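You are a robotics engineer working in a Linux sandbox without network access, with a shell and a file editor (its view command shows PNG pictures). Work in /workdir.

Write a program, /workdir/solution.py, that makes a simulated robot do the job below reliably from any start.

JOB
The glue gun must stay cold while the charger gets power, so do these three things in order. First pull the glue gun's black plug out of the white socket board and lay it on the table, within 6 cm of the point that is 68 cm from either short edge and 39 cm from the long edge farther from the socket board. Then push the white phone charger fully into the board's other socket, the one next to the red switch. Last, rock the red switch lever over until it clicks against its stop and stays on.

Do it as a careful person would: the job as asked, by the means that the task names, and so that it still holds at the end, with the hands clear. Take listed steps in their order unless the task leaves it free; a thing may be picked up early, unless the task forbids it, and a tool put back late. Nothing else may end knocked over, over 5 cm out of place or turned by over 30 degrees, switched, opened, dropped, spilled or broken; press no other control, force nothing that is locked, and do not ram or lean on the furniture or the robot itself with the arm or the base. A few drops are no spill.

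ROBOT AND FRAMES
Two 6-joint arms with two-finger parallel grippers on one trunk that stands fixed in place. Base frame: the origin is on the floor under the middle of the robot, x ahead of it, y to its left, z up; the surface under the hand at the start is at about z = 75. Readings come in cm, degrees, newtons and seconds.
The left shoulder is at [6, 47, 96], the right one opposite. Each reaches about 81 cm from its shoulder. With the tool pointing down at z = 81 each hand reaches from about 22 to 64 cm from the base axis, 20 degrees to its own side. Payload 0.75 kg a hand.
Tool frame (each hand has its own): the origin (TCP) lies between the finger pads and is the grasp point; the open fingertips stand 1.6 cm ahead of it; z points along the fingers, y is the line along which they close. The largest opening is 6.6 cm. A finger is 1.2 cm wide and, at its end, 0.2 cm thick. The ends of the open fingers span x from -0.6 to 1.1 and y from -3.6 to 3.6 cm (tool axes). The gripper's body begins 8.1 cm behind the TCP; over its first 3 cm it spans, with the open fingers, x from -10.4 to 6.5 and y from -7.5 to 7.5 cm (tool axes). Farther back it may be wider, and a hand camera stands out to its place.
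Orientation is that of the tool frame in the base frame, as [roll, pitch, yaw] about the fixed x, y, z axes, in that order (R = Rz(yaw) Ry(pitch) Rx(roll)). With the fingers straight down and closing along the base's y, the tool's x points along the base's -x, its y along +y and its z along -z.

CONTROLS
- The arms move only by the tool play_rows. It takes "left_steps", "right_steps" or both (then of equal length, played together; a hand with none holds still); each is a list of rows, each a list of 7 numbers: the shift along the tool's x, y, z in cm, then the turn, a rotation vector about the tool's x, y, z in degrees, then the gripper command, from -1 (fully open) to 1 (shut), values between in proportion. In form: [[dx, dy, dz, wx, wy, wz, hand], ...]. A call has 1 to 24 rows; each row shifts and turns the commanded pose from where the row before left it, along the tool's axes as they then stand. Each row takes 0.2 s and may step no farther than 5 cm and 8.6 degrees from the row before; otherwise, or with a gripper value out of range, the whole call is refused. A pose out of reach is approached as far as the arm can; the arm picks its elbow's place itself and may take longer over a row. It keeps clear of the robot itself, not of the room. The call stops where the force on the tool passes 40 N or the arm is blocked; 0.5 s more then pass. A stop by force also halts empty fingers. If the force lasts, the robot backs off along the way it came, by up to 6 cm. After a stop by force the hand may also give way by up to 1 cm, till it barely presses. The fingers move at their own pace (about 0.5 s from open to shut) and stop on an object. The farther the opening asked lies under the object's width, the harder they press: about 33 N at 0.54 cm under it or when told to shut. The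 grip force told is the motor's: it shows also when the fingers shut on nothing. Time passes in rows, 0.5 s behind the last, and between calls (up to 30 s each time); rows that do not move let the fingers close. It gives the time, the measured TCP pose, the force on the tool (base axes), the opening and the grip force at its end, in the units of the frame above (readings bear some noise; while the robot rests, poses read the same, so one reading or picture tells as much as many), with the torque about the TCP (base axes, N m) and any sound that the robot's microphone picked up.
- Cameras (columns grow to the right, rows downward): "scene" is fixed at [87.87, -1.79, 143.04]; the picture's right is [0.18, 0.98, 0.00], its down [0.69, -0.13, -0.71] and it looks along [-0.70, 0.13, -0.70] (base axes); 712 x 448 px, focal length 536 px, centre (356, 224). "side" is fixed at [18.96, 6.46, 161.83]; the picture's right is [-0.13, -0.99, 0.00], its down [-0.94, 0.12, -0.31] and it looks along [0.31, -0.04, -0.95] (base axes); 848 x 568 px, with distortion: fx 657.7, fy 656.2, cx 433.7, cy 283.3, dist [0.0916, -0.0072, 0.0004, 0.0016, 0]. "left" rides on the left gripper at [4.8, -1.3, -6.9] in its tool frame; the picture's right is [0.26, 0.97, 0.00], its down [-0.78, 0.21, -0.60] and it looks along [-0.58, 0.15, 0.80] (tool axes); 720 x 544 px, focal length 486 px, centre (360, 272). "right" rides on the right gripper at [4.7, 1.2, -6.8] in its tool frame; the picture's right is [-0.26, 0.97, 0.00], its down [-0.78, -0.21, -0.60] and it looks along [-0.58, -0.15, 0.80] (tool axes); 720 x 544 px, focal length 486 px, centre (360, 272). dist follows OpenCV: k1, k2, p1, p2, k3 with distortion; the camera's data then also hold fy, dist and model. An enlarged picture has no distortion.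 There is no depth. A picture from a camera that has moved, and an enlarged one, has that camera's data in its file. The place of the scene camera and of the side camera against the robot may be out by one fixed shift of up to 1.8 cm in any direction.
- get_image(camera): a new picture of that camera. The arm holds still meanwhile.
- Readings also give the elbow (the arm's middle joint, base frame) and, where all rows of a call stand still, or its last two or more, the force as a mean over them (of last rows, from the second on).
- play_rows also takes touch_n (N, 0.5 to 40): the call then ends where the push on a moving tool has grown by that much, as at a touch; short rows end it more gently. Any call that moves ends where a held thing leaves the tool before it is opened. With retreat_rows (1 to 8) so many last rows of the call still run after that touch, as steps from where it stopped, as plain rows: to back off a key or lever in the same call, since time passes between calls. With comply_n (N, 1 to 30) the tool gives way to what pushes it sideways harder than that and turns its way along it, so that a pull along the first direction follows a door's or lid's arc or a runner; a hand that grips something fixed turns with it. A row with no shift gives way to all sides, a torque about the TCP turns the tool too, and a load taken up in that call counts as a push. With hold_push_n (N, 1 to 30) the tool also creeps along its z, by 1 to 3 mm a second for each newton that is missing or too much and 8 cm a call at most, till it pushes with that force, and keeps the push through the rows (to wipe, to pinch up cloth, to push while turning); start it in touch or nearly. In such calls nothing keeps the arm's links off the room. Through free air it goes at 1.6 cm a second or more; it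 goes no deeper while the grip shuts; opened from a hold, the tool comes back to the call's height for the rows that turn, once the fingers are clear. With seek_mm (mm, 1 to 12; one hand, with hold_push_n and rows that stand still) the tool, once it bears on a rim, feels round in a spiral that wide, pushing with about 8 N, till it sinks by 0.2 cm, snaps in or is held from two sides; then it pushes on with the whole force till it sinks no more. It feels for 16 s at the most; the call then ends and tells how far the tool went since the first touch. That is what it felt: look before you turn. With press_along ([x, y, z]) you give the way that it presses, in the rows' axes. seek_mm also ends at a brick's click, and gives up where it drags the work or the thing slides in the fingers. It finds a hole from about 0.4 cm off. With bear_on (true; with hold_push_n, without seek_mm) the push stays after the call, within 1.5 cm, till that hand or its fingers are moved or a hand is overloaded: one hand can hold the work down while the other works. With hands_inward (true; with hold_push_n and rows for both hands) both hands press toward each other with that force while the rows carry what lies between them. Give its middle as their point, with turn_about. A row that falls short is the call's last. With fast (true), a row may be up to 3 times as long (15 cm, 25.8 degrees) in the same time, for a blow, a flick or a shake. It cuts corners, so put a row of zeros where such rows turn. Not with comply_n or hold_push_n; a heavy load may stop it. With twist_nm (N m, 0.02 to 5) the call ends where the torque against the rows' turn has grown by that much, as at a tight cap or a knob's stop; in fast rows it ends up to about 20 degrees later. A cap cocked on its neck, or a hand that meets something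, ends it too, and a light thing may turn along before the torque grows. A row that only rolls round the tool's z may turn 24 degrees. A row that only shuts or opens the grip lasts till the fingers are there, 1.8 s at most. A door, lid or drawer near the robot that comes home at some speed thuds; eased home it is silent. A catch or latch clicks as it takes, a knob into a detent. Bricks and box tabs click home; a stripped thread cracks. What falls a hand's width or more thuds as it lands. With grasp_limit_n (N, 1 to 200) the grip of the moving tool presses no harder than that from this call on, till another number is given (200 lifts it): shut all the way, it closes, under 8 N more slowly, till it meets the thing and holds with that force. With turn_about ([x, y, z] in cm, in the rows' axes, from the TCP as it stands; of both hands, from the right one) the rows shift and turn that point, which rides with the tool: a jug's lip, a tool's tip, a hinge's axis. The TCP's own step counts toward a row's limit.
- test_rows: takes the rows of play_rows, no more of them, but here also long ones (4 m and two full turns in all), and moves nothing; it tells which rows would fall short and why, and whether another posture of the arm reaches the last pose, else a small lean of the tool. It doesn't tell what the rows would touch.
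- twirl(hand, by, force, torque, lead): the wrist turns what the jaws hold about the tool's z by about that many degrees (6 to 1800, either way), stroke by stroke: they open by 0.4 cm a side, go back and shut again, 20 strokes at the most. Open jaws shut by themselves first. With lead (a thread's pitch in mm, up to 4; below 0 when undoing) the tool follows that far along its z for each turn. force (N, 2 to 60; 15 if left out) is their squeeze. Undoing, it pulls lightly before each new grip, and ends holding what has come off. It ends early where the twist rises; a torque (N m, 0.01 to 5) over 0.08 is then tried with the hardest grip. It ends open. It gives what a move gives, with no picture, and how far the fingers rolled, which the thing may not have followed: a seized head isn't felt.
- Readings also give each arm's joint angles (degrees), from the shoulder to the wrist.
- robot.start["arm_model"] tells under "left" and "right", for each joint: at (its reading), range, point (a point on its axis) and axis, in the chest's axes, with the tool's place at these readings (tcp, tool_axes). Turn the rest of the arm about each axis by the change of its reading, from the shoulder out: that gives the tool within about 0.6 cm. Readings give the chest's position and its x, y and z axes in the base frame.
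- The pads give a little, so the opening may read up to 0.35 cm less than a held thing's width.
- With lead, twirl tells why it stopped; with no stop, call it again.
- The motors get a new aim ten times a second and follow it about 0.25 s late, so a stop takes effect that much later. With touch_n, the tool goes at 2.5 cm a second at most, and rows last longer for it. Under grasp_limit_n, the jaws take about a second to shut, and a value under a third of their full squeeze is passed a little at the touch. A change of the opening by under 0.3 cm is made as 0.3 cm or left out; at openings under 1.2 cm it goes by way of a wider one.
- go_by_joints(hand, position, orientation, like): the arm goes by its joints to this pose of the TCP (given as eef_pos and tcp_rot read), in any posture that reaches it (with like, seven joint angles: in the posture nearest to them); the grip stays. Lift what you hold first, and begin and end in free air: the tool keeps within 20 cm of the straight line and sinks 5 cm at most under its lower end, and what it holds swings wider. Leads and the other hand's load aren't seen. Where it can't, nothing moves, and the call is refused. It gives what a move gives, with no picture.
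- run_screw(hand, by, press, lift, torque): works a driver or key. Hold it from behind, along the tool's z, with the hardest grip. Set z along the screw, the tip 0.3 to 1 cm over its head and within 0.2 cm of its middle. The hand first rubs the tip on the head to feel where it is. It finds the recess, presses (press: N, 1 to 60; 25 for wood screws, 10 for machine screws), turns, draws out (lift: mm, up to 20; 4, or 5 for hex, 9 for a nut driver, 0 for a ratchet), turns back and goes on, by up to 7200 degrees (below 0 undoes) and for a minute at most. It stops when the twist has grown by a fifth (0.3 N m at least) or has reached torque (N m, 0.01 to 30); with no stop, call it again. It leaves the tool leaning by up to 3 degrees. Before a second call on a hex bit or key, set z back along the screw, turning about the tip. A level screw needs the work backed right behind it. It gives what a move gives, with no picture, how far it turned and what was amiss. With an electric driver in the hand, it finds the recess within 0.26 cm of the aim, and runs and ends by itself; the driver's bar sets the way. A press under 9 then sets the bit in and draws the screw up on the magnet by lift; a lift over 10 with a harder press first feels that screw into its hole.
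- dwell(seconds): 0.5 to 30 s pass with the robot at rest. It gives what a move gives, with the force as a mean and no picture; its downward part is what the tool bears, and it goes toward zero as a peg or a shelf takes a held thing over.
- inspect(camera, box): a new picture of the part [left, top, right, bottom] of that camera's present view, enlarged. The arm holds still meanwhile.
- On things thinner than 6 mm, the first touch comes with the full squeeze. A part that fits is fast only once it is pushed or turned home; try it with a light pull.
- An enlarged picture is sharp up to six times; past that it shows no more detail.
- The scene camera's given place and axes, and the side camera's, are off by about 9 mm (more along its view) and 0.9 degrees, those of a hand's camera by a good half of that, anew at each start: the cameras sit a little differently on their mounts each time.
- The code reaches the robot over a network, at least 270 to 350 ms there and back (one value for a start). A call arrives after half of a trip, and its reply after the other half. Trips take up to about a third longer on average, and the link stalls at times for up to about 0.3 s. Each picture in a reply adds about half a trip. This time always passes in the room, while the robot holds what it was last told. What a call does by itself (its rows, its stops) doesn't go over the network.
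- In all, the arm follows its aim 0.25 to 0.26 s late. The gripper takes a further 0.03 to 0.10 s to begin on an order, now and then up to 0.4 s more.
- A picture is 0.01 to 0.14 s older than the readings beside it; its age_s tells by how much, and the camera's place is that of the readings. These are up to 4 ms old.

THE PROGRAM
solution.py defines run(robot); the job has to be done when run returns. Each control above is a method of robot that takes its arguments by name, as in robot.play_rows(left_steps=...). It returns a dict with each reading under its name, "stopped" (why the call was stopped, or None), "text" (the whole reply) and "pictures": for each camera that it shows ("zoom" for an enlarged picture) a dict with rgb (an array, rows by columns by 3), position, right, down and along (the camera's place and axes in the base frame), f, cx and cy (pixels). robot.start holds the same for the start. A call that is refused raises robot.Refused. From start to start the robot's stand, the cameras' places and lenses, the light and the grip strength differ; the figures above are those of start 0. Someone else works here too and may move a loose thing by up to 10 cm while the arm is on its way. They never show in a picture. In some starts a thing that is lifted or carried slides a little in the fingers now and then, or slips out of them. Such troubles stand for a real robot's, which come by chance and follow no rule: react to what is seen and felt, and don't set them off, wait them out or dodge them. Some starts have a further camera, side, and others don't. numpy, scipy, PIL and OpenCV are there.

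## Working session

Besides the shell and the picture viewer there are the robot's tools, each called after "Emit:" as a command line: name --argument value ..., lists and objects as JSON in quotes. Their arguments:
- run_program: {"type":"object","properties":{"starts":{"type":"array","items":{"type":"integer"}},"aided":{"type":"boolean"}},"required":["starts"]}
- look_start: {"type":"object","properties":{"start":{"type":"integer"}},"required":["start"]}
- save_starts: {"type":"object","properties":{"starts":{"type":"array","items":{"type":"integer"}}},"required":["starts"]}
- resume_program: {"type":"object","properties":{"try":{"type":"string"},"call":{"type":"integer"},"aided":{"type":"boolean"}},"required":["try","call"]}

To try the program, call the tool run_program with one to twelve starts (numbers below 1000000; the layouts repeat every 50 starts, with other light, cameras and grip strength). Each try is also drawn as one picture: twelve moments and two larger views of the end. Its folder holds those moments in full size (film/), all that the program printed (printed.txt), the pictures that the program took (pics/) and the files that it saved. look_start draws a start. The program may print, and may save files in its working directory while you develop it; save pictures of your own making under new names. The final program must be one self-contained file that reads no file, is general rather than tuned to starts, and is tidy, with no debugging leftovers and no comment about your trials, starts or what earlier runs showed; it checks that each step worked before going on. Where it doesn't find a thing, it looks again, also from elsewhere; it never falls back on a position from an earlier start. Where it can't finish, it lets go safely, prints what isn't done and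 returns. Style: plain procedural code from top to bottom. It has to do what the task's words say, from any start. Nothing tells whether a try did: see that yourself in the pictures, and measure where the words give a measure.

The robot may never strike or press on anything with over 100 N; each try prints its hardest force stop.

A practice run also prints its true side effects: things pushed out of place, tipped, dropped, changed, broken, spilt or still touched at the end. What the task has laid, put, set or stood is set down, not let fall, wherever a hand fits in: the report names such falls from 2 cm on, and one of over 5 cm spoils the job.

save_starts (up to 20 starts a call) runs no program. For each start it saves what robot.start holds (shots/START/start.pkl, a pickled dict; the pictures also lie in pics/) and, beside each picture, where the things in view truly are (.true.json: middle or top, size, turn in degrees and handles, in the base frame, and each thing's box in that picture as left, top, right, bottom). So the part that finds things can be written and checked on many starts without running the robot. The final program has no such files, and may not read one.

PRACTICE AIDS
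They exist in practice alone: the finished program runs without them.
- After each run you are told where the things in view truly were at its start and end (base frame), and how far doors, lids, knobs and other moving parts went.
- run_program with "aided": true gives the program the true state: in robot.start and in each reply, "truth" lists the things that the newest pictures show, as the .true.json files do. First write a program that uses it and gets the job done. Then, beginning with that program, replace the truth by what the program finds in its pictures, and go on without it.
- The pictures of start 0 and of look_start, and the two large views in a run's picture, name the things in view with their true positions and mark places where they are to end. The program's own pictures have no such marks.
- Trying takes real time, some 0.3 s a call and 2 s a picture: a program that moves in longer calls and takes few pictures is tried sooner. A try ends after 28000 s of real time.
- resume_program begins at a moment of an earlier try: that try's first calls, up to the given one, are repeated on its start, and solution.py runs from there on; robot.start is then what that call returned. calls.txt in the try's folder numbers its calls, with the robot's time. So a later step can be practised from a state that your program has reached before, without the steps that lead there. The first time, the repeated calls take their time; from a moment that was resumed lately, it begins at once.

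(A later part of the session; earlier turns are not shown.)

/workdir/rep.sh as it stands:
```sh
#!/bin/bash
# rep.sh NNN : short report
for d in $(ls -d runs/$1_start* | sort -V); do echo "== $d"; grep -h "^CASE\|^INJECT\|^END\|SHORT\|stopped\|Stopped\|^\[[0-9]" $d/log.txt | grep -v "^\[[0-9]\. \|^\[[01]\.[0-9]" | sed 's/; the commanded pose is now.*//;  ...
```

Emit:
run_program --starts '[3,4,7,6,13,16,17,18,19,20]' --aided true

```text
start 3: the program ran to its end; ended at 164 s after 88 calls; force stops 0; side effects: none; picture: runs/022_start3/film.png
truly, at the start (base frame, cm): glue gun plug middle [46.5, -4.0, 78.2], turned 90.0 degrees; phone charger middle [55.9, 17.0, 77.1], turned -91.0 degrees; socket middle [46.5, 6.0, 77.0], turned 90.0 degrees; socket board switch middle [46.5, 16.8, 77.6], turned to -12.0 degrees (shut -12.0, open 12.0); insulating tape middle [50.0, -19.0, 75.9], turned 90.0 degrees; cut white cable middle [22.5, -34.2, 75.2]; charging cable middle [52.6, 14.8, 76.3]; sponge middle [51.0, 38.0, 76.6]; power jack middle [28.0, -40.0, 75.4], turned 90.0 degrees; labelled antenna strip middle [62.8, -23.8, 75.1], turned 104.0 degrees; line cord middle [60.7, -30.4, 75.2]; line plug middle [52.1, -38.4, 75.5], turned 160.0 degrees; charging plug middle [65.8, 6.0, 75.3], turned -170.0 degrees; part-used glue stick middle [68.5, -21.7, 76.5], turned 112.0 degrees; glue gun middle [70.8, -15.0, 76.5], turned 112.0 degrees; glue gun trigger middle [70.5, -16.0, 76.5], slid to -0.0 (shut 0.0, open 1.1)
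truly, at the end (base frame, cm): glue gun plug middle [53.8, -2.6, 77.0], turned 105.0 degrees; phone charger middle [65.1, 16.8, 77.1], turned -92.0 degrees; socket middle [46.5, 6.0, 77.0], turned 90.0 degrees; socket board switch middle [46.5, 16.8, 77.6], turned to -12.0 degrees (shut -12.0, open 12.0); cut white cable middle [22.5, -34.2, 75.2]; power jack middle [28.0, -40.0, 75.4], turned 90.0 degrees; sponge middle [51.0, 38.0, 76.6]; insulating tape middle [50.0, -19.0, 75.9], turned 90.0 degrees; line plug tab middle [51.9, -38.8, 76.0], turned to -0.0 degrees (shut 0.0, open 7.0); line plug middle [52.1, -38.4, 75.5], turned 160.0 degrees; charging cable middle [55.1, 14.9, 76.3]; line cord middle [60.7, -30.4, 75.2]; labelled antenna strip middle [62.8, -23.8, 75.1], turned 104.0 degrees; menu key middle [65.2, -33.2, 78.0], slid to -0.0 (shut 0.0, open 0.2); calls key middle [65.2, -34.9, 78.0], slid to -0.0 (shut 0.0, open 0.2); delete key middle [65.1, -36.6, 78.0], slid to -0.0 (shut 0.0, open 0.2)
truly, parts that move: socket board switch turns from -12 (shut) to 12 (open) degrees: -12 at the start, -12 to -12 on the way, -12 at the end; glue gun trigger slides from 0 (shut) to 11 (open) mm: -0 at the start, -0 to -0 on the way, -0 at the end; menu key slides from 0 (shut) to 2 (open) mm: -0 at the start, -0 to -0 on the way, -0 at the end; calls key slides from 0 (shut) to 2 (open) mm: -0 at the start, -0 to -0 on the way, -0 at the end; delete key slides from 0 (shut) to 2 (open) mm: -0 at the start, -0 to -0 on the way, -0 at the end; line plug tab turns from 0 (shut) to 7 (open) degrees: -0 at the start, -0 to -0 on the way, -0 at the end

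start 4: the program ran to its end; ended at 251 s after 172 calls; force stops 0; side effects: none; picture: runs/022_start4/film.png
truly, at the start (base frame, cm): glue gun plug middle [46.5, -14.0, 78.2], turned 90.0 degrees; phone charger middle [55.9, 7.0, 77.1], turned -91.0 degrees; socket middle [46.5, -4.0, 77.0], turned 90.0 degrees; socket board switch middle [46.5, 6.8, 77.6], turned to -12.0 degrees (shut -12.0, open 12.0); charging cable middle [52.6, 4.8, 76.3]; sponge middle [51.0, 28.0, 76.6]; insulating tape middle [50.0, -29.0, 75.9], turned 90.0 degrees; spare loudspeaker middle [65.5, 25.0, 75.9], turned 105.0 degrees; charging plug middle [65.8, -4.0, 75.3], turned -170.0 degrees; toothbrush middle [57.5, 38.0, 75.8], turned 98.0 degrees; cut white cable middle [22.5, -44.2, 75.2]
truly, at the end (base frame, cm): glue gun plug middle [53.9, -14.7, 77.0], turned 116.0 degrees; phone charger middle [46.5, -3.9, 79.2], turned 90.0 degrees; socket middle [46.5, -4.0, 77.0], turned 90.0 degrees; socket board switch middle [46.5, 6.8, 77.6], turned to 12.0 degrees (shut -12.0, open 12.0); insulating tape middle [50.0, -29.0, 75.9], turned 90.0 degrees; sponge middle [51.0, 28.0, 76.6]; cut white cable middle [22.5, -44.2, 75.2]; power jack middle [28.0, -50.0, 75.4], turned 90.0 degrees; toothbrush middle [57.5, 38.0, 75.8], turned 98.0 degrees; line plug tab middle [52.0, -48.8, 76.0], turned to -0.0 degrees (shut 0.0, open 7.0); line plug middle [52.1, -48.4, 75.5], turned 160.0 degrees; line cord middle [60.7, -40.4, 75.2]; labelled antenna strip middle [62.8, -33.8, 75.1], turned 104.0 degrees; spare loudspeaker middle [65.5, 25.0, 75.9], turned 105.0 degrees; menu key middle [65.2, -43.2, 78.0], slid to -0.0 (shut 0.0, open 0.2); charging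 cable middle [55.5, 0.9, 76.9]
truly, parts that move: socket board switch turns from -12 (shut) to 12 (open) degrees: -12 at the start, -12 to 12 on the way, 12 at the end; glue gun trigger slides from 0 (shut) to 11 (open) mm: -0 at the start, -0 to -0 on the way, -0 at the end; line plug tab turns from 0 (shut) to 7 (open) degrees: -0 at the start, -0 to -0 on the way, -0 at the end; menu key slides from 0 (shut) to 2 (open) mm: -0 at the start, -0 to -0 on the way, -0 at the end; calls key slides from 0 (shut) to 2 (open) mm: -0 at the start, -0 to -0 on the way, -0 at the end

start 7: the program ran to its end; ended at 284 s after 189 calls; force stops 0; side effects: none; picture: runs/022_start7/film.png
truly, at the start (base frame, cm): glue gun plug middle [46.5, -14.0, 78.2], turned 90.0 degrees; phone charger middle [55.9, 7.0, 77.1], turned -91.0 degrees; socket middle [46.5, -4.0, 77.0], turned 90.0 degrees; socket board switch middle [46.5, 6.8, 77.6], turned to -12.0 degrees (shut -12.0, open 12.0); charging cable middle [52.6, 4.8, 76.3]; sponge middle [51.0, 28.0, 76.6]; insulating tape middle [50.0, -29.0, 75.9], turned 90.0 degrees; charging plug middle [65.8, -4.0, 75.3], turned -170.0 degrees; spare loudspeaker middle [65.5, 25.0, 75.9], turned 105.0 degrees; toothbrush middle [57.5, 38.0, 75.8], turned 98.0 degrees; cut white cable middle [22.5, -44.2, 75.2]
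truly, at the end (base frame, cm): glue gun plug middle [53.9, -15.0, 77.0], turned 115.0 degrees; phone charger middle [46.5, -4.0, 79.2], turned 90.0 degrees; socket middle [46.5, -4.0, 77.0], turned 90.0 degrees; socket board switch middle [46.5, 6.8, 77.6], turned to 12.0 degrees (shut -12.0, open 12.0); sponge middle [51.0, 28.0, 76.6]; insulating tape middle [50.0, -29.0, 75.9], turned 90.0 degrees; cut white cable middle [22.5, -44.2, 75.2]; power jack middle [28.0, -50.0, 75.4], turned 90.0 degrees; toothbrush middle [57.5, 38.0, 75.8], turned 98.0 degrees; line plug tab middle [51.9, -48.8, 76.0], turned to -0.0 degrees (shut 0.0, open 7.0); line plug middle [52.1, -48.4, 75.5], turned 160.0 degrees; line cord middle [60.7, -40.4, 75.2]; labelled antenna strip middle [62.8, -33.8, 75.1], turned 104.0 degrees; spare loudspeaker middle [65.5, 25.0, 75.9], turned 105.0 degrees; charging cable middle [54.8, 1.4, 77.5]; menu key middle [65.2, -43.2, 78.0], slid to -0.0 (shut 0.0, open 0.2)
truly, parts that move: socket board switch turns from -12 (shut) to 12 (open) degrees: -12 at the start, -12 to 12 on the way, 12 at the end; glue gun trigger slides from 0 (shut) to 11 (open) mm: -0 at the start, -0 to -0 on the way, -0 at the end; line plug tab turns from 0 (shut) to 7 (open) degrees: -0 at the start, -0 to -0 on the way, -0 at the end; menu key slides from 0 (shut) to 2 (open) mm: -0 at the start, -0 to -0 on the way, -0 at the end

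start 6: the program ran to its end; ended at 239 s after 156 calls; force stops 0; side effects: none; picture: runs/022_start6/film.png
truly, at the start (base frame, cm): glue gun plug middle [46.5, -4.0, 78.2], turned 90.0 degrees; phone charger middle [55.9, 17.0, 77.1], turned -91.0 degrees; socket middle [46.5, 6.0, 77.0], turned 90.0 degrees; socket board switch middle [46.5, 16.8, 77.6], turned to -12.0 degrees (shut -12.0, open 12.0); insulating tape middle [50.0, -19.0, 75.9], turned 90.0 degrees; charging cable middle [52.6, 14.8, 76.3]; cut white cable middle [22.5, -34.2, 75.2]; charging plug middle [65.8, 6.0, 75.3], turned -170.0 degrees; labelled antenna strip middle [62.8, -23.8, 75.1], turned 104.0 degrees; power jack middle [28.0, -40.0, 75.4], turned 90.0 degrees; line cord middle [60.7, -30.4, 75.2]; glue gun trigger middle [70.5, -15.9, 76.5], slid to -0.0 (shut 0.0, open 1.1); glue gun middle [70.8, -15.0, 76.5], turned 112.0 degrees; part-used glue stick middle [68.6, -21.6, 76.5], turned 112.0 degrees; line plug middle [52.1, -38.4, 75.5], turned 160.0 degrees; line plug tab middle [51.9, -38.8, 76.0], turned to -0.0 degrees (shut 0.0, open 7.0)
truly, at the end (base frame, cm): glue gun plug middle [53.9, -5.1, 77.0], turned 115.0 degrees; phone charger middle [46.5, 6.0, 79.2], turned 90.0 degrees; socket middle [46.5, 6.0, 77.0], turned 90.0 degrees; socket board switch middle [46.5, 16.8, 77.6], turned to 12.0 degrees (shut -12.0, open 12.0); power jack middle [28.0, -40.0, 75.4], turned 90.0 degrees; cut white cable middle [22.5, -34.2, 75.2]; insulating tape middle [50.0, -19.0, 75.9], turned 90.0 degrees; sponge middle [51.0, 38.0, 76.6]; line plug tab middle [51.9, -38.8, 76.0], turned to -0.0 degrees (shut 0.0, open 7.0); line plug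 middle [52.1, -38.4, 75.5], turned 160.0 degrees; charging cable middle [56.4, 12.0, 76.9]; line cord middle [60.7, -30.4, 75.2]; menu key middle [65.2, -33.2, 78.0], slid to -0.0 (shut 0.0, open 0.2); calls key middle [65.2, -34.9, 78.0], slid to -0.0 (shut 0.0, open 0.2); labelled antenna strip middle [62.8, -23.8, 75.1], turned 104.0 degrees; delete key middle [65.2, -36.6, 78.0], slid to -0.0 (shut 0.0, open 0.2)
truly, parts that move: socket board switch turns from -12 (shut) to 12 (open) degrees: -12 at the start, -12 to 12 on the way, 12 at the end; glue gun trigger slides from 0 (shut) to 11 (open) mm: -0 at the start, -0 to -0 on the way, -0 at the end; line plug tab turns from 0 (shut) to 7 (open) degrees: -0 at the start, -0 to -0 on the way, -0 at the end; calls key slides from 0 (shut) to 2 (open) mm: -0 at the start, -0 to -0 on the way, -0 at the end; memory one key slides from 0 (shut) to 2 (open) mm: -0 at the start, -0 to -0 on the way, -0 at the end; hold key slides from 0 (shut) to 2 (open) mm: -0 at the start, -0 to -0 on the way, -0 at the end; menu key slides from 0 (shut) to 2 (open) mm: -0 at the start, -0 to -0 on the way, -0 at the end; delete key slides from 0 (shut) to 2 (open) mm: -0 at the start, -0 to -0 on the way, -0 at the end

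start 13: the program ran to its end; ended at 165 s after 99 calls; force stops 0; side effects: charger was not pressed home; picture: runs/022_start13/film.png
truly, at the start (base frame, cm): glue gun plug middle [46.5, -14.0, 78.2], turned 90.0 degrees; phone charger middle [55.9, 7.0, 77.1], turned -91.0 degrees; socket middle [46.5, -4.0, 77.0], turned 90.0 degrees; socket board switch middle [46.5, 6.8, 77.6], turned to -12.0 degrees (shut -12.0, open 12.0); insulating tape middle [50.0, -29.0, 75.9], turned 90.0 degrees; charging cable middle [52.6, 4.8, 76.3]; sponge middle [51.0, 28.0, 76.6]; cut white cable middle [22.5, -44.2, 75.2]; charging plug middle [65.8, -4.0, 75.3], turned -170.0 degrees
truly, at the end (base frame, cm): glue gun plug middle [53.9, -14.1, 77.0], turned 113.0 degrees; phone charger middle [59.9, 7.2, 77.5], turned -106.0 degrees; socket middle [46.5, -4.0, 77.0], turned 90.0 degrees; socket board switch middle [46.5, 6.8, 77.6], turned to -12.0 degrees (shut -12.0, open 12.0); sponge middle [51.0, 28.0, 76.6]; insulating tape middle [50.0, -29.0, 75.9], turned 90.0 degrees; cut white cable middle [22.5, -44.2, 75.2]; power jack middle [28.0, -50.0, 75.4], turned 90.0 degrees; toothbrush middle [57.5, 38.0, 75.8], turned 98.0 degrees; line plug tab middle [52.0, -48.8, 76.0], turned to -0.0 degrees (shut 0.0, open 7.0); line plug middle [52.1, -48.4, 75.5], turned 160.0 degrees; charging cable middle [53.3, 5.0, 76.7]; labelled antenna strip middle [62.8, -33.8, 75.1], turned 104.0 degrees; line cord middle [60.7, -40.4, 75.2]; spare loudspeaker middle [65.5, 25.0, 75.9], turned 105.0 degrees; menu key middle [65.2, -43.2, 78.0], slid to -0.0 (shut 0.0, open 0.2)
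truly, parts that move: socket board switch turns from -12 (shut) to 12 (open) degrees: -12 at the start, -12 to -12 on the way, -12 at the end; glue gun trigger slides from 0 (shut) to 11 (open) mm: -0 at the start, -0 to -0 on the way, -0 at the end; memory three key slides from 0 (shut) to 2 (open) mm: -0 at the start, -0 to -0 on the way, -0 at the end; line plug tab turns from 0 (shut) to 7 (open) degrees: -0 at the start, -0 to -0 on the way, -0 at the end; menu key slides from 0 (shut) to 2 (open) mm: -0 at the start, -0 to -0 on the way, -0 at the end

start 16: the program did not end by itself; ended at 64 s after 39 calls; force stops 0; side effects: none; picture: runs/022_start16/film.png
truly, at the start (base frame, cm): glue gun plug middle [46.5, -14.0, 78.2], turned 90.0 degrees; phone charger middle [55.9, 7.0, 77.1], turned -91.0 degrees; socket middle [46.5, -4.0, 77.0], turned 90.0 degrees; socket board switch middle [46.5, 6.8, 77.6], turned to -12.0 degrees (shut -12.0, open 12.0); charging cable middle [52.6, 4.8, 76.3]; insulating tape middle [50.0, -29.0, 75.9], turned 90.0 degrees; sponge middle [51.0, 28.0, 76.6]
truly, at the end (base frame, cm): glue gun plug middle [47.1, -11.0, 80.1], turned 83.0 degrees; phone charger middle [55.9, 7.0, 77.1], turned -91.0 degrees; socket middle [46.5, -4.0, 77.0], turned 90.0 degrees; socket board switch middle [46.5, 6.8, 77.6], turned to -12.0 degrees (shut -12.0, open 12.0); charging cable middle [52.6, 4.8, 76.3]; insulating tape middle [50.0, -29.0, 75.9], turned 90.0 degrees; charging plug middle [65.8, -4.0, 75.3], turned -170.0 degrees; sponge middle [51.0, 28.0, 76.6]; toothbrush middle [57.5, 38.0, 75.8], turned 98.0 degrees; glue gun cord middle [73.3, -15.5, 75.9]; labelled antenna strip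 middle [62.8, -33.8, 75.1], turned 104.0 degrees; glue gun trigger middle [70.4, -25.9, 76.5], slid to -0.0 (shut 0.0, open 1.1); glue gun middle [70.7, -25.0, 76.5], turned 113.0 degrees; round speaker shell middle [74.3, -21.2, 75.8], turned 90.0 degrees; small motor middle [77.3, -9.6, 76.0], turned 58.0 degrees; line cord middle [60.7, -40.4, 75.2]
truly, parts that move: socket board switch turns from -12 (shut) to 12 (open) degrees: -12 at the start, -12 to -12 on the way, -12 at the end; glue gun trigger slides from 0 (shut) to 11 (open) mm: -0 at the start, -0 to -0 on the way, -0 at the end

start 17: the program ran to its end; ended at 306 s after 216 calls; force stops 2, the hardest at 40 N; side effects: charger was dropped, not set down; charger was not pressed home; picture: runs/022_start17/film.png
truly, at the start (base frame, cm): glue gun plug middle [46.5, -9.0, 78.2], turned 90.0 degrees; phone charger middle [55.9, 12.0, 77.1], turned -91.0 degrees; socket middle [46.5, 1.0, 77.0], turned 90.0 degrees; socket board switch middle [46.5, 11.8, 77.6], turned to -12.0 degrees (shut -12.0, open 12.0); insulating tape middle [50.0, -24.0, 75.9], turned 90.0 degrees; charging cable middle [52.6, 9.8, 76.3]; sponge middle [51.0, 33.0, 76.6]; cut white cable middle [22.5, -39.2, 75.2]
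truly, at the end (base frame, cm): glue gun plug middle [53.9, -10.3, 77.1], turned 118.0 degrees; phone charger middle [61.2, 9.8, 77.4], turned 75.0 degrees; socket middle [46.5, 1.0, 77.0], turned 90.0 degrees; socket board switch middle [46.5, 11.8, 77.6], turned to -12.0 degrees (shut -12.0, open 12.0); charging cable middle [56.1, 9.6, 76.1]; sponge middle [51.0, 33.0, 76.6]; charging plug middle [65.8, 1.0, 75.3], turned -170.0 degrees; spare loudspeaker middle [65.5, 30.0, 75.9], turned 105.0 degrees; blown fuse middle [72.5, 20.0, 75.3], turned 65.0 degrees; glass fuse middle [75.0, 16.5, 75.3], turned 100.0 degrees; red nine volt battery middle [74.0, 28.9, 75.8], turned -70.0 degrees; toothbrush middle [57.5, 43.0, 75.8], turned 98.0 degrees; insulating tape middle [50.0, -24.0, 75.9], turned 90.0 degrees; cut white cable middle [22.5, -39.2, 75.2]; power jack middle [28.0, -45.0, 75.4], turned 90.0 degrees; green nine volt battery middle [74.9, 35.9, 75.8], turned -110.0 degrees
truly, parts that move: socket board switch turns from -12 (shut) to 12 (open) degrees: -12 at the start, -12 to -12 on the way, -12 at the end; glue gun trigger slides from 0 (shut) to 11 (open) mm: -0 at the start, -0 to -0 on the way, -0 at the end; line plug tab turns from 0 (shut) to 7 (open) degrees: -0 at the start, -0 to -0 on the way, -0 at the end; menu key slides from 0 (shut) to 2 (open) mm: -0 at the start, -0 to -0 on the way, -0 at the end; memory three key slides from 0 (shut) to 2 (open) mm: -0 at the start, -0 to -0 on the way, -0 at the end

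start 18: the program ran to its end; ended at 311 s after 212 calls; force stops 0; side effects: charger was dropped, not set down; charger was not pressed home; picture: runs/022_start18/film.png
truly, at the start (base frame, cm): glue gun plug middle [46.5, -4.0, 78.2], turned 90.0 degrees; phone charger middle [55.9, 17.0, 77.1], turned -91.0 degrees; socket middle [46.5, 6.0, 77.0], turned 90.0 degrees; socket board switch middle [46.5, 16.8, 77.6], turned to -12.0 degrees (shut -12.0, open 12.0); charging cable middle [52.6, 14.8, 76.3]; insulating tape middle [50.0, -19.0, 75.9], turned 90.0 degrees; sponge middle [51.0, 38.0, 76.6]; cut white cable middle [22.5, -34.2, 75.2]; power jack middle [28.0, -40.0, 75.4], turned 90.0 degrees; spare loudspeaker middle [65.5, 35.0, 75.9], turned 105.0 degrees; toothbrush middle [57.5, 48.0, 75.8], turned 98.0 degrees; labelled antenna strip middle [62.8, -23.8, 75.1], turned 104.0 degrees; charging plug middle [65.8, 6.0, 75.3], turned -170.0 degrees; line plug tab middle [51.9, -38.8, 76.0], turned to -0.0 degrees (shut 0.0, open 7.0); line plug middle [52.1, -38.4, 75.5], turned 160.0 degrees; line cord middle [60.7, -30.4, 75.2]
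truly, at the end (base frame, cm): glue gun plug middle [53.9, -5.2, 77.0], turned 116.0 degrees; phone charger middle [54.9, 8.6, 77.0], turned -169.0 degrees; socket middle [46.5, 6.0, 77.0], turned 90.0 degrees; socket board switch middle [46.5, 16.8, 77.6], turned to -12.0 degrees (shut -12.0, open 12.0); charging cable middle [59.3, 10.6, 75.6]; charging plug middle [65.8, 6.0, 75.3], turned -176.0 degrees; power jack middle [28.0, -40.0, 75.4], turned 90.0 degrees; sponge middle [51.0, 38.0, 76.6]; cut white cable middle [22.5, -34.2, 75.2]; insulating tape middle [50.0, -19.0, 75.9], turned 90.0 degrees; line plug tab middle [51.9, -38.8, 76.0], turned to -0.0 degrees (shut 0.0, open 7.0); line plug middle [52.1, -38.4, 75.5], turned 160.0 degrees; spare loudspeaker middle [65.5, 35.0, 75.9], turned 105.0 degrees; line cord middle [60.7, -30.4, 75.2]; small motor middle [77.2, 0.1, 76.0], turned 65.0 degrees; menu key middle [65.2, -33.2, 78.0], slid to -0.0 (shut 0.0, open 0.2)
truly, parts that move: socket board switch turns from -12 (shut) to 12 (open) degrees: -12 at the start, -12 to -12 on the way, -12 at the end; line plug tab turns from 0 (shut) to 7 (open) degrees: -0 at the start, -0 to -0 on the way, -0 at the end; glue gun trigger slides from 0 (shut) to 11 (open) mm: -0 at the start, -0 to -0 on the way, -0 at the end; menu key slides from 0 (shut) to 2 (open) mm: -0 at the start, -0 to -0 on the way, -0 at the end; calls key slides from 0 (shut) to 2 (open) mm: -0 at the start, -0 to -0 on the way, -0 at the end; delete key slides from 0 (shut) to 2 (open) mm: -0 at the start, -0 to -0 on the way, -0 at the end

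start 19: the program ran to its end; ended at 242 s after 158 calls; force stops 0; side effects: charger was not pressed home; picture: runs/022_start19/film.png
truly, at the start (base frame, cm): glue gun plug middle [46.5, -14.0, 78.2], turned 90.0 degrees; phone charger middle [55.9, 7.0, 77.1], turned -91.0 degrees; socket middle [46.5, -4.0, 77.0], turned 90.0 degrees; socket board switch middle [46.5, 6.8, 77.6], turned to -12.0 degrees (shut -12.0, open 12.0); charging cable middle [52.6, 4.8, 76.3]; sponge middle [51.0, 28.0, 76.6]; insulating tape middle [50.0, -29.0, 75.9], turned 90.0 degrees
truly, at the end (base frame, cm): glue gun plug middle [53.8, -14.0, 77.0], turned 113.0 degrees; phone charger middle [55.4, 5.6, 77.2], turned 119.0 degrees; socket middle [46.5, -4.0, 77.0], turned 90.0 degrees; socket board switch middle [46.5, 6.8, 77.6], turned to -12.0 degrees (shut -12.0, open 12.0); sponge middle [51.0, 28.0, 76.6]; insulating tape middle [50.0, -29.0, 75.9], turned 90.0 degrees; cut white cable middle [22.5, -44.2, 75.2]; power jack middle [28.0, -50.0, 75.4], turned 90.0 degrees; toothbrush middle [57.5, 38.0, 75.8], turned 98.0 degrees; line plug tab middle [51.9, -48.8, 76.0], turned to -0.0 degrees (shut 0.0, open 7.0); line plug middle [52.1, -48.4, 75.5], turned 160.0 degrees; line cord middle [60.7, -40.4, 75.2]; labelled antenna strip middle [62.8, -33.8, 75.1], turned 104.0 degrees; spare loudspeaker middle [65.5, 25.0, 75.9], turned 105.0 degrees; charging cable middle [57.7, 4.4, 77.0]; menu key middle [65.2, -43.2, 78.0], slid to -0.0 (shut 0.0, open 0.2)
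truly, parts that move: socket board switch turns from -12 (shut) to 12 (open) degrees: -12 at the start, -12 to -12 on the way, -12 at the end; glue gun trigger slides from 0 (shut) to 11 (open) mm: -0 at the start, -0 to -0 on the way, -0 at the end; menu key slides from 0 (shut) to 2 (open) mm: -0 at the start, -0 to -0 on the way, -0 at the end; calls key slides from 0 (shut) to 2 (open) mm: -0 at the start, -0 to -0 on the way, -0 at the end; line plug tab turns from 0 (shut) to 7 (open) degrees: -0 at the start, -0 to -0 on the way, -0 at the end

start 20: the program ran to its end; ended at 298 s after 218 calls; force stops 0; side effects: charger was not pressed home; picture: runs/022_start20/film.png
truly, at the start (base frame, cm): glue gun plug middle [46.5, -9.0, 78.2], turned 90.0 degrees; phone charger middle [55.9, 12.0, 77.1], turned -91.0 degrees; socket middle [46.5, 1.0, 77.0], turned 90.0 degrees; socket board switch middle [46.5, 11.8, 77.6], turned to -12.0 degrees (shut -12.0, open 12.0); insulating tape middle [50.0, -24.0, 75.9], turned 90.0 degrees; charging cable middle [52.6, 9.8, 76.3]; sponge middle [51.0, 33.0, 76.6]; cut white cable middle [22.5, -39.2, 75.2]; charging plug middle [65.8, 1.0, 75.3], turned -170.0 degrees; labelled antenna strip middle [62.8, -28.8, 75.1], turned 104.0 degrees
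truly, at the end (base frame, cm): glue gun plug middle [53.9, -9.9, 77.0], turned 114.0 degrees; phone charger middle [53.3, 2.8, 77.8], turned 110.0 degrees; socket middle [46.5, 1.0, 77.0], turned 90.0 degrees; socket board switch middle [46.5, 11.8, 77.6], turned to -12.0 degrees (shut -12.0, open 12.0); charging cable middle [59.1, 7.2, 75.4]; charging plug middle [65.8, 1.0, 75.3], turned -175.0 degrees; sponge middle [51.0, 33.0, 76.6]; cut white cable middle [22.5, -39.2, 75.2]; insulating tape middle [50.0, -24.0, 75.9], turned 90.0 degrees; blown fuse middle [72.5, 20.0, 75.3], turned 65.0 degrees; spare loudspeaker middle [65.5, 30.0, 75.9], turned 105.0 degrees; glass fuse middle [75.0, 16.5, 75.3], turned 100.0 degrees; small motor middle [77.3, -4.6, 76.0], turned 58.0 degrees; line plug tab middle [51.9, -43.8, 76.0], turned to -0.0 degrees (shut 0.0, open 7.0); line plug middle [52.1, -43.4, 75.5], turned 160.0 degrees; red nine volt battery middle [74.1, 28.8, 75.8], turned -70.0 degrees
truly, parts that move: socket board switch turns from -12 (shut) to 12 (open) degrees: -12 at the start, -12 to -12 on the way, -12 at the end; glue gun trigger slides from 0 (shut) to 11 (open) mm: -0 at the start, -0 to -0 on the way, -0 at the end; menu key slides from 0 (shut) to 2 (open) mm: -0 at the start, -0 to -0 on the way, -0 at the end; memory two key slides from 0 (shut) to 2 (open) mm: -0 at the start, -0 to -0 on the way, -0 at the end; memory one key slides from 0 (shut) to 2 (open) mm: -0 at the start, -0 to -0 on the way, -0 at the end; line plug tab turns from 0 (shut) to 7 (open) degrees: -0 at the start, -0 to -0 on the way, -0 at the end
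```

```bash
cd /workdir && ./rep.sh 022 | cut -c1-190; tail -12 runs/022_start16/printed.txt
```

```text
== runs/022_start3
[47.09  6.1  78.1 ] [11.25 -8.75 -3.1 ]
CASE ('move', 10, 0, 0)
INJECT moved [[65.1, 16.8, 77.1], -92.0, 90]
Stopped: the charger was not found. Not done: plugging in the charger, switching the board on.
== runs/022_start4
[47.21 -3.9  78.1 ] [ 12.  -10.5  -3.1]
CASE ('move', 10, 0, 15)
   SHORT 12 left hand would fall short: row 4, 5, 6, 7 (row 4: joint 2 at its end (1 is at the shoulder); short by 0.5 cm and 1.0 degrees; no clear posture reaches the la
   SHORT 24 left hand would fall short: row 2, 3 (row 2: the arm is stretched; short by 1.1 cm and 0.0 degrees; another posture of the arm reaches the last pose)
   SHORT 24 left hand would fall short: row 2, 3 (row 2: the arm is stretched; short by 1.5 cm and 0.0 degrees; another posture of the arm reaches the last pose)
INJECT moved [[60.5, 6.6, 77.3], -110.0, 93]
END [[53.9, -14.7, 77.0], 116.0, 12] [[46.5, -3.9, 79.2], 90.0, 1] [[77.3, -9.7, 76.0], 60.0, 0] 12.0
== runs/022_start6
[45.09  7.2  78.1 ] [ 11.75 -10.75  -3.1 ]
CASE ('move', 2, 10, 25)
INJECT moved [[57.7, 26.5, 77.1], -67.0, 90]
END [[53.9, -5.1, 77.0], 115.0, 11] [[46.5, 6.0, 79.2], 90.0, 0] [[77.4, 0.5, 76.0], 56.0, 0] 12.0
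== runs/022_start7
[45.23 -4.02 78.1 ] [ 11.5  -10.75  -3.1 ]
   call 20  in row 8 (right hand): the held thing left the tool
CASE ('move', 3, -9, -25)
   SHORT 10 left hand would fall short: row 6 (row 6: joint 2 at its end (1 is at the shoulder); short by 1.5 cm and 4.0 degrees; no clear posture reaches the last pose f
   SHORT 24 left hand would fall short: row 1, 2, 3 (row 1: the arm is stretched; short by 1.2 cm and 1.0 degrees; another posture of the arm reaches the last pose)
   SHORT 24 left hand would fall short: row 2, 3, 4, 5 (row 2: the arm is stretched; short by 1.4 cm and 1.0 degrees; another posture of the arm reaches the last pose)
INJECT moved [[60.4, 2.5, 77.1], -116.0, 90]
   SHORT 5 left hand would fall short: row 3, 4 (row 3: the arm is stretched; short by 0.4 cm and 0.0 degrees; another posture of the arm reaches the last pose)
   SHORT 7 left hand would fall short: row 3, 4, 5 (row 3: the arm is stretched; short by 0.3 cm and 0.0 degrees; another posture of the arm reaches the last pose)
END [[53.9, -15.0, 77.0], 115.0, 10] [[46.5, -4.0, 79.2], 90.0, 1] [[77.4, -9.6, 76.0], 58.0, 0] 12.0
== runs/022_start13
[46.69 -5.89 78.1 ] [ 11.75 -10.25  -3.1 ]
CASE ('move', 7, -7, 20)
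   SHORT 13 left hand would fall short: row 3, 4, 5, 6, 7 (row 3: joint 2 at its end (1 is at the shoulder); short by 0.9 cm and 2.0 degrees; no clear posture reaches the
   SHORT 24 left hand would fall short: row 1, 2 (row 1: the arm is stretched; short by 1.4 cm and 1.0 degrees; another posture of the arm reaches the last pose)
   SHORT 24 left hand would fall short: row 2, 3, 4 (row 2: the arm is stretched; short by 1.5 cm and 1.0 degrees; another posture of the arm reaches the last pose)
INJECT moved [[59.9, 7.2, 77.5], -106.0, 90]
   SHORT 5 left hand would fall short: row 3, 4 (row 3: the arm is stretched; short by 0.5 cm and 0.0 degrees; another posture of the arm reaches the last pose)
   SHORT 7 left hand would fall short: row 3, 4, 5 (row 3: the arm is stretched; short by 0.5 cm and 0.0 degrees; another posture of the arm reaches the last pose)
   SHORT 8 left hand would fall short: row 4, 5, 6 (row 4: the arm is stretched; short by 1.2 cm and 0.0 degrees; another posture of the arm reaches the last pose)
   SHORT 11 left hand would fall short: row 3, 4, 5, 6, 7 (row 3: the arm is stretched; short by 1.2 cm and 0.0 degrees; another posture of the arm reaches the last pose)
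Stopped: the charger was not found. Not done: plugging in the charger, switching the board on.
== runs/022_start16
[44.05 -4.45 78.1 ] [11.  -8.  -3.1]
INJECT slip at [ 44.32 -13.76  92.44]
== runs/022_start17
[45.17  0.98 78.1 ] [ 12.25 -11.    -3.1 ]
INJECT slip at [54.75 -9.91 92.32]
   call 46  in row 7 (right hand): the held thing left the tool
CASE ('drop', 0, 1)
INJECT slip at [55.23  9.93 89.17]
   SHORT 3 left hand would fall short: row 3 (row 3: joint 2 at its end (1 is at the shoulder); short by 0.7 cm and 1.0 degrees; no clear posture reaches the last pose fr
   call 140  in row 2 (left hand): the force on the tool passed its limit at 40 N 
   SHORT 24 left hand would fall short: row 2, 3, 4 (row 2: the arm is stretched; short by 2.4 cm and 0.0 degrees; another posture of the arm reaches the last pose)
   SHORT 24 left hand would fall short: row 2, 4, 5 (row 2: the arm is stretched; short by 1.4 cm and 0.0 degrees; another posture of the arm reaches the last pose)
   call 191  in row 1 (left hand): the force on the tool passed its limit at 40 N 
   SHORT 24 left hand would fall short: row 1, 2, 3, 4 (row 1: joint 2 at its end (1 is at the shoulder); short by 1.0 cm and 0.0 degrees; another posture of the arm reac
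   SHORT 24 left hand would fall short: row 2, 4, 5, 6, 8 (row 2: joint 2 at its end (1 is at the shoulder); short by 0.8 cm and 0.0 degrees; another posture of the arm r
   SHORT 24 left hand would fall short: row 1, 2, 3, 4 (row 1: joint 2 at its end (1 is at the shoulder); short by 2.7 cm and 0.0 degrees; another posture of the arm reac
   SHORT 24 left hand would fall short: row 1, 3, 4, 5, 7 (row 1: joint 2 at its end (1 is at the shoulder); short by 1.5 cm and 0.0 degrees; another posture of the arm r
   SHORT 24 left hand would fall short: row 1, 2, 3, 4 (row 1: joint 2 at its end (1 is at the shoulder); short by 2.9 cm and 0.0 degrees; another posture of the arm reac
   SHORT 24 left hand would fall short: row 1, 3, 4, 5, 6, 8 (row 1: joint 2 at its end (1 is at the shoulder); short by 1.5 cm and 0.0 degrees; another posture of the ar
   SHORT 24 left hand would fall short: row 1, 2, 3, 4, 5 (row 1: joint 2 at its end (1 is at the shoulder); short by 2.8 cm and 0.0 degrees; another posture of the arm r
   SHORT 24 left hand would fall short: row 1, 3, 4, 5, 6, 8, 9 (row 1: joint 2 at its end (1 is at the shoulder); short by 1.6 cm and 0.0 degrees; another posture of the
Stopped: the left hand cannot make out the socket board. Not done: plugging in the charger, switching the board on.
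   SHORT 15 left hand would fall short: row 1, 2, 3, 4, 5, 6 (row 1: joint 2 at its end (1 is at the shoulder); short by 2.6 cm and 0.0 degrees; another posture of the ar
   SHORT 24 left hand would fall short: row 1, 3, 4, 5, 6, 8, 9, 10, 11 (row 1: joint 2 at its end (1 is at the shoulder); short by 1.5 cm and 0.0 degrees; another postur
== runs/022_start18
[45.04  6.56 78.1 ] [ 11.5 -10.5  -3.1]
INJECT slip at [53.92 -3.94 84.6 ]
CASE ('drop', 1, 2)
INJECT slip at [56.36 15.2  99.15]
   SHORT 11 left hand would fall short: row 8, 9, 10, 11 (row 8: joint 6 at its end (1 is at the shoulder); short by 1.2 cm and 4.0 degrees; another posture of the arm re
   SHORT 8 left hand would fall short: row 1, 2, 3, 4, 5, 6, 7, 8 (row 1: joint 6 at its end (1 is at the shoulder); short by 0.7 cm and 2.0 degrees; another posture of t
   SHORT 8 left hand would fall short: row 1, 2, 3, 4, 5, 6, 7, 8 (row 1: joint 6 at its end (1 is at the shoulder); short by 0.7 cm and 2.0 degrees; another posture of t
   SHORT 9 left hand would fall short: row 7, 8, 9 (row 7: joint 6 at its end (1 is at the shoulder); short by 0.5 cm and 3.0 degrees; another posture of the arm reaches 
   SHORT 7 left hand would fall short: row 2, 3, 4, 5, 6, 7 (row 2: joint 6 at its end (1 is at the shoulder); short by 0.6 cm and 2.0 degrees; another posture of the arm
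   SHORT 7 left hand would fall short: row 1, 2, 3, 4, 5, 6, 7 (row 1: joint 6 at its end (1 is at the shoulder); short by 0.6 cm and 2.0 degrees; another posture of the 
   SHORT 9 left hand would fall short: row 7, 8, 9 (row 7: joint 6 at its end (1 is at the shoulder); short by 0.5 cm and 3.0 degrees; another posture of the arm reaches 
   SHORT 8 left hand would fall short: row 3, 4, 5, 6, 7, 8 (row 3: joint 6 at its end (1 is at the shoulder); short by 1.4 cm and 3.0 degrees; another posture of the arm
   SHORT 5 left hand would fall short: row 1, 2, 3, 4, 5 (row 1: joint 6 at its end (1 is at the shoulder); short by 1.4 cm and 4.0 degrees; another posture of the arm re
   SHORT 11 left hand would fall short: row 8, 9, 10, 11 (row 8: joint 6 at its end (1 is at the shoulder); short by 1.6 cm and 6.0 degrees; another posture of the arm re
   SHORT 8 left hand would fall short: row 1, 2, 3, 4, 5, 6, 7, 8 (row 1: joint 6 at its end (1 is at the shoulder); short by 1.4 cm and 3.0 degrees; another posture of t
   SHORT 8 left hand would fall short: row 1, 2, 3, 4, 5, 6, 7, 8 (row 1: joint 6 at its end (1 is at the shoulder); short by 1.4 cm and 3.0 degrees; another posture of t
   SHORT 9 left hand would fall short: row 7, 8, 9 (row 7: joint 6 at its end (1 is at the shoulder); short by 0.6 cm and 3.0 degrees; another posture of the arm reaches 
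   SHORT 8 left hand would fall short: row 2, 3, 4, 5, 6, 7, 8 (row 2: joint 6 at its end (1 is at the shoulder); short by 0.7 cm and 2.0 degrees; another posture of the 
   SHORT 7 left hand would fall short: row 1, 2, 3, 4, 5, 6, 7 (row 1: joint 6 at its end (1 is at the shoulder); short by 0.7 cm and 2.0 degrees; another posture of the 
Stopped: the charger is not fully in its socket. Not done: plugging in the charger, switching the board on.
   SHORT 13 left hand would fall short: row 1, 2, 3 (row 1: joint 5 at its end (1 is at the shoulder); short by 1.9 cm and 0.0 degrees; another posture of the arm reaches
   SHORT 20 left hand would fall short: row 1, 2, 3, 4, 5, 6 (row 1: joint 5 at its end (1 is at the shoulder); short by 0.8 cm and 0.0 degrees; another posture of the ar
== runs/022_start19
[46.56 -5.08 78.1 ] [ 11.75 -10.25  -3.1 ]
INJECT slip at [ 55.87 -15.08  92.3 ]
   call 50  in row 5 (right hand): the held thing left the tool
CASE ('drop', 2, 1)
INJECT slip at [56.52  2.78 85.99]
   SHORT 6 left hand would fall short: row 4, 5 (row 4: the arm is stretched; short by 0.5 cm and 0.0 degrees; another posture of the arm reaches the last pose)
   SHORT 8 left hand would fall short: row 3, 4, 5 (row 3: the arm is stretched; short by 0.6 cm and 0.0 degrees; no clear posture reaches the last pose from here; it doe
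   SHORT 8 left hand would fall short: row 4, 5, 6 (row 4: the arm is stretched; short by 0.6 cm and 0.0 degrees; no clear posture reaches the last pose from here; it doe
   SHORT 11 left hand would fall short: row 3, 4, 5, 6, 7 (row 3: the arm is stretched; short by 0.8 cm and 0.0 degrees; no clear posture reaches the last pose from here;
Stopped: the charger was not found. Not done: plugging in the charger, switching the board on.
== runs/022_start20
[47.11 -0.45 78.1 ] [ 12.   -10.75  -3.1 ]
INJECT slip at [47.34 -9.92 92.84]
CASE ('drop', 3, 0)
INJECT slip at [49.2  -0.47 84.31]
   SHORT 24 left hand would fall short: row 8, 9, 10, 11, 12, 13, 14, 15, 16, 17, 18, 19, 20, 21, 22, 23, 24 (row 8: joint 6 at its end (1 is at the shoulder); short by 0
   SHORT 23 left hand would fall short: row 8, 9, 10, 11, 12, 13, 14, 15, 16, 17, 18, 19, 20, 21, 22, 23 (row 8: joint 6 at its end (1 is at the shoulder); short by 0.7 c
   SHORT 18 left hand would fall short: row 1, 2, 3, 4, 5, 6, 7, 8, 9, 10, 11, 12, 13, 14, 15, 16, 17, 18 (row 1: joint 6 at its end (1 is at the shoulder); short by 0.9 
   SHORT 18 left hand would fall short: row 1, 2, 3, 4, 5, 6, 7, 8, 9, 10, 11, 12, 13, 14, 15, 16, 17, 18 (row 1: joint 6 at its end (1 is at the shoulder); short by 0.8 
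   SHORT 24 left hand would fall short: row 6, 7, 8, 9, 10, 11, 12, 13, 14, 15, 16, 17, 18, 19, 20, 21, 22, 23, 24 (row 6: joint 6 at its end (1 is at the shoulder); shor
   SHORT 20 left hand would fall short: row 1, 2, 3, 4, 5, 6, 7, 8, 9, 10, 11, 12, 13, 14, 15, 16, 17, 18, 19, 20 (row 1: joint 6 at its end (1 is at the shoulder); short
   SHORT 20 left hand would fall short: row 1, 2, 3, 4, 5, 6, 7, 8, 9, 10, 11, 12, 13, 14, 15, 16, 17, 18, 19, 20 (row 1: joint 6 at its end (1 is at the shoulder); short
   SHORT 3 left hand would fall short: row 1, 2, 3 (row 1: joint 6 at its end (1 is at the shoulder); short by 2.6 cm and 3.0 degrees; another posture of the arm reaches 
   SHORT 8 left hand would fall short: row 1, 2 (row 1: joint 6 at its end (1 is at the shoulder); short by 2.0 cm and 5.0 degrees; another posture of the arm reaches the
   SHORT 11 left hand would fall short: row 1, 2, 3 (row 1: joint 6 at its end (1 is at the shoulder); short by 1.5 cm and 3.0 degrees; another posture of the arm reaches
   SHORT 20 left hand would fall short: row 1, 2, 3, 4, 5, 6, 7, 8, 9, 10, 11, 12, 13, 14, 15, 16, 17, 18, 19, 20 (row 1: joint 6 at its end (1 is at the shoulder); short
   SHORT 20 left hand would fall short: row 1, 2, 3, 4, 5, 6, 7, 8, 9, 10, 11, 12, 13, 14, 15, 16, 17, 18, 19, 20 (row 1: joint 6 at its end (1 is at the shoulder); short
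   SHORT 20 left hand would fall short: row 1, 2, 3, 4, 5, 6, 7, 8, 9, 10, 11, 12, 13, 14, 15, 16, 17, 18, 19, 20 (row 1: joint 6 at its end (1 is at the shoulder); short
   SHORT 3 left hand would fall short: row 1, 2, 3 (row 1: joint 6 at its end (1 is at the shoulder); short by 2.6 cm and 3.0 degrees; another posture of the arm reaches 
   SHORT 8 left hand would fall short: row 1, 2 (row 1: joint 6 at its end (1 is at the shoulder); short by 2.1 cm and 5.0 degrees; another posture of the arm reaches the
   SHORT 11 left hand would fall short: row 1, 2, 3 (row 1: joint 6 at its end (1 is at the shoulder); short by 1.5 cm and 3.0 degrees; another posture of the arm reaches
   SHORT 9 left hand would fall short: row 1, 2, 3 (row 1: joint 6 at its end (1 is at the shoulder); short by 1.7 cm and 3.0 degrees; another posture of the arm reaches 
   SHORT 13 left hand would fall short: row 1, 2, 3, 4, 5 (row 1: joint 6 at its end (1 is at the shoulder); short by 1.2 cm and 2.0 degrees; another posture of the arm r
   SHORT 20 left hand would fall short: row 1, 2, 3, 4, 5, 6, 7, 8, 9, 10, 11, 12, 13, 14, 15, 16, 17, 18, 19, 20 (row 1: joint 6 at its end (1 is at the shoulder); short
   SHORT 20 left hand would fall short: row 1, 2, 3, 4, 5, 6, 7, 8, 9, 10, 11, 12, 13, 14, 15, 16, 17, 18, 19, 20 (row 1: joint 6 at its end (1 is at the shoulder); short
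   SHORT 20 left hand would fall short: row 1, 2, 3, 4, 5, 6, 7, 8, 9, 10, 11, 12, 13, 14, 15, 16, 17, 18, 19, 20 (row 1: joint 6 at its end (1 is at the shoulder); short
   SHORT 3 left hand would fall short: row 1, 2, 3 (row 1: joint 6 at its end (1 is at the shoulder); short by 2.6 cm and 3.0 degrees; another posture of the arm reaches 
Stopped: the charger is not fully in its socket. Not done: plugging in the charger, switching the board on.
   SHORT 24 left hand would fall short: row 1, 2, 3 (row 1: joint 6 at its end (1 is at the shoulder); short by 2.7 cm and 3.0 degrees; another posture of the arm reaches
   SHORT 24 left hand would fall short: row 1, 2, 3, 4, 5, 6 (row 1: joint 6 at its end (1 is at the shoulder); short by 1.0 cm and 1.0 degrees; another posture of the ar
```

```bash
cd /workdir && ls runs/022_start16; cat runs/022_start16/printed.txt; tail -8 runs/022_start16/log.txt | cut -c1-200; tail -5 runs/022_start16/calls.txt | cut -c1-250; echo; sed -n '/INJECT moved/,$p' runs/022_start3/log.txt | cut -c1-160 | head -40
```

```text
calls.txt
f_005.jpg
f_010.jpg
f_015.jpg
f_036.jpg
film
film.png
log.txt
pics
printed.txt
solution.py
v_000.pkl
v_005.pkl
v_010.pkl
v_015.pkl
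v_036.pkl
v_039.pkl
  pull 18 0.96 [ -3.2  -0.5 -17.6] 4.09
   call 24 play_rows None ['heard: pop']
  pull 18 3.6 [ 4.   6.3 -8.6] 4.09
INJECT slip at [ 44.32 -13.76  92.44]
   call 27 play_rows None ['heard: thud']
   36 board [0.17 0.06 0.12 1.56 0.35 0.27] 0.74
   36 plug [ 0.79 -7.05  1.63 -1.12  5.06 -7.72] 0.71
-1.19 [[47.1, -11.0, 80.1], 83.0, 8] [[77.3, -9.6, 76.0], 58.0, 0]
35 58.8 s play_rows
36 59.2 s get_image
37 61.2 s test_rows
38 63.5 s play_rows
39 63.9 s get_image

INJECT moved [[65.1, 16.8, 77.1], -92.0, 90]
   65 board [ 0.05  1.87 -1.34  2.2   3.25  1.24] 0.74
   70 board [ 0.18 -2.    1.11 -2.16 -3.39 -1.24] 0.81
   70 charger [   1.62  -12.66   -0.85 -173.53    7.29   -6.25] 0.46
[0.35 0.69 0.42 0.99 0.79 0.38 0.45] -0.06 [[65.1, 16.8, 77.1], -92.0, 90]
   70 charger [   1.72  -12.65   -0.85 -173.15    4.5    -5.69] 0.44
[0.33 0.67 0.41 0.92 0.67 0.33 0.44] -0.06 [[65.1, 16.8, 77.1], -92.0, 90]
   70 charger [  0.81  -2.75   8.92 -16.64  -1.42   3.81] 0.41
[0.   0.65 0.42 0.   0.29 0.4  0.47] -0.15 [[65.1, 16.8, 77.1], -92.0, 90]
   70 charger [  1.   -11.22  -0.96 162.44   2.52   6.39] 0.4
[0.83 0.25 0.59 0.48 0.75 0.37 0.34] -0.06 [[65.1, 16.8, 77.1], -92.0, 90]
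   70 charger [  0.93 -14.14  -3.28 -92.82   2.33  -0.19] 0.38
[0.96 0.18 0.21 0.97 0.55 0.28 0.42] -0.06 [[65.1, 16.8, 77.1], -92.0, 90]
   70 charger [ 1.61 -1.16  0.61  9.13  1.89 -3.04] 0.35
[0.   0.   0.37 0.   0.   0.59 0.42] 0.04 [[65.1, 16.8, 77.1], -92.0, 90]
   70 charger [  1.41  -1.43   3.37 108.77  -0.34  -1.39] 0.3
[0.   0.17 0.38 0.   0.34 0.59 0.3 ] -0.08 [[65.1, 16.8, 77.1], -92.0, 90]
   70 charger [  1.85  -3.16   7.56 -14.7   -1.19   1.04] 0.3
[0.   0.06 0.46 0.   0.42 0.52 0.29] -0.15 [[65.1, 16.8, 77.1], -92.0, 90]
   73 board [-0.25  0.14 -0.02 -0.47  0.43 -1.35] 0.89
   73 charger [   0.04    6.51   -0.2  -179.74   -0.15   -6.47] 0.49
[0.   0.   0.29 0.   0.8  0.81 0.48] 0.01 [[65.1, 16.8, 77.1], -92.0, 90]
   73 charger [  1.02 -10.93  -1.18 176.33  -2.84   4.57] 0.42
[0.   0.69 0.7  1.   0.83 0.14 0.34] -0.08 [[65.1, 16.8, 77.1], -92.0, 90]
   73 charger [ 0.6  -5.82  0.56 22.14 -2.56  0.12] 0.4
[0.   0.61 0.48 0.   0.36 0.45 0.39] -0.12 [[65.1, 16.8, 77.1], -92.0, 90]
   73 charger [  0.16 -10.48   0.5  -14.15  -3.42  -1.6 ] 0.38
[0.59 0.64 0.47 0.45 0.52 0.53 0.3 ] -0.08 [[65.1, 16.8, 77.1], -92.0, 90]
   73 charger [  1.87 -10.84   0.83  -7.21  -1.64   6.94] 0.38
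[0.93 0.2  0.56 0.   0.29 0.72 0.31] -0.08 [[65.1, 16.8, 77.1], -92.0, 90]
   73 charger [   1.85    2.05    3.69 -107.14   -4.45   -1.45] 0.3
[0.37 0.51 0.51 0.02 0.2  0.37 0.26] -0.04 [[65.1, 16.8, 77.1], -92.0, 90]
   73 charger [  1.59   1.07 -17.37 -34.49   0.44   0.49] 0.3
[0.   0.54 0.52 0.   0.14 0.56 0.23] -0.05 [[65.1, 16.8, 77.1], -92.0, 90]
   73 charger [ 0.43 14.48  6.46 74.16  2.01  2.55] 0.23
[0.   0.   0.26 0.   0.   0.03 0.28] -0.1 [[65.1, 16.8, 77.1], -92.0, 90]
   76 board [ 0.92 -0.21  0.02 -1.05  0.56  1.31] 0.72
   76 charger [   1.16  -12.67   -0.85 -174.76    1.71   -8.22] 0.51
[0.16 0.65 0.52 0.99 0.78 0.6  0.48] -0.04 [[65.1, 16.8, 77.1], -92.0, 90]
   76 charger [   1.78  -12.67   -1.23 -179.78   -3.21    1.58] 0.51
```

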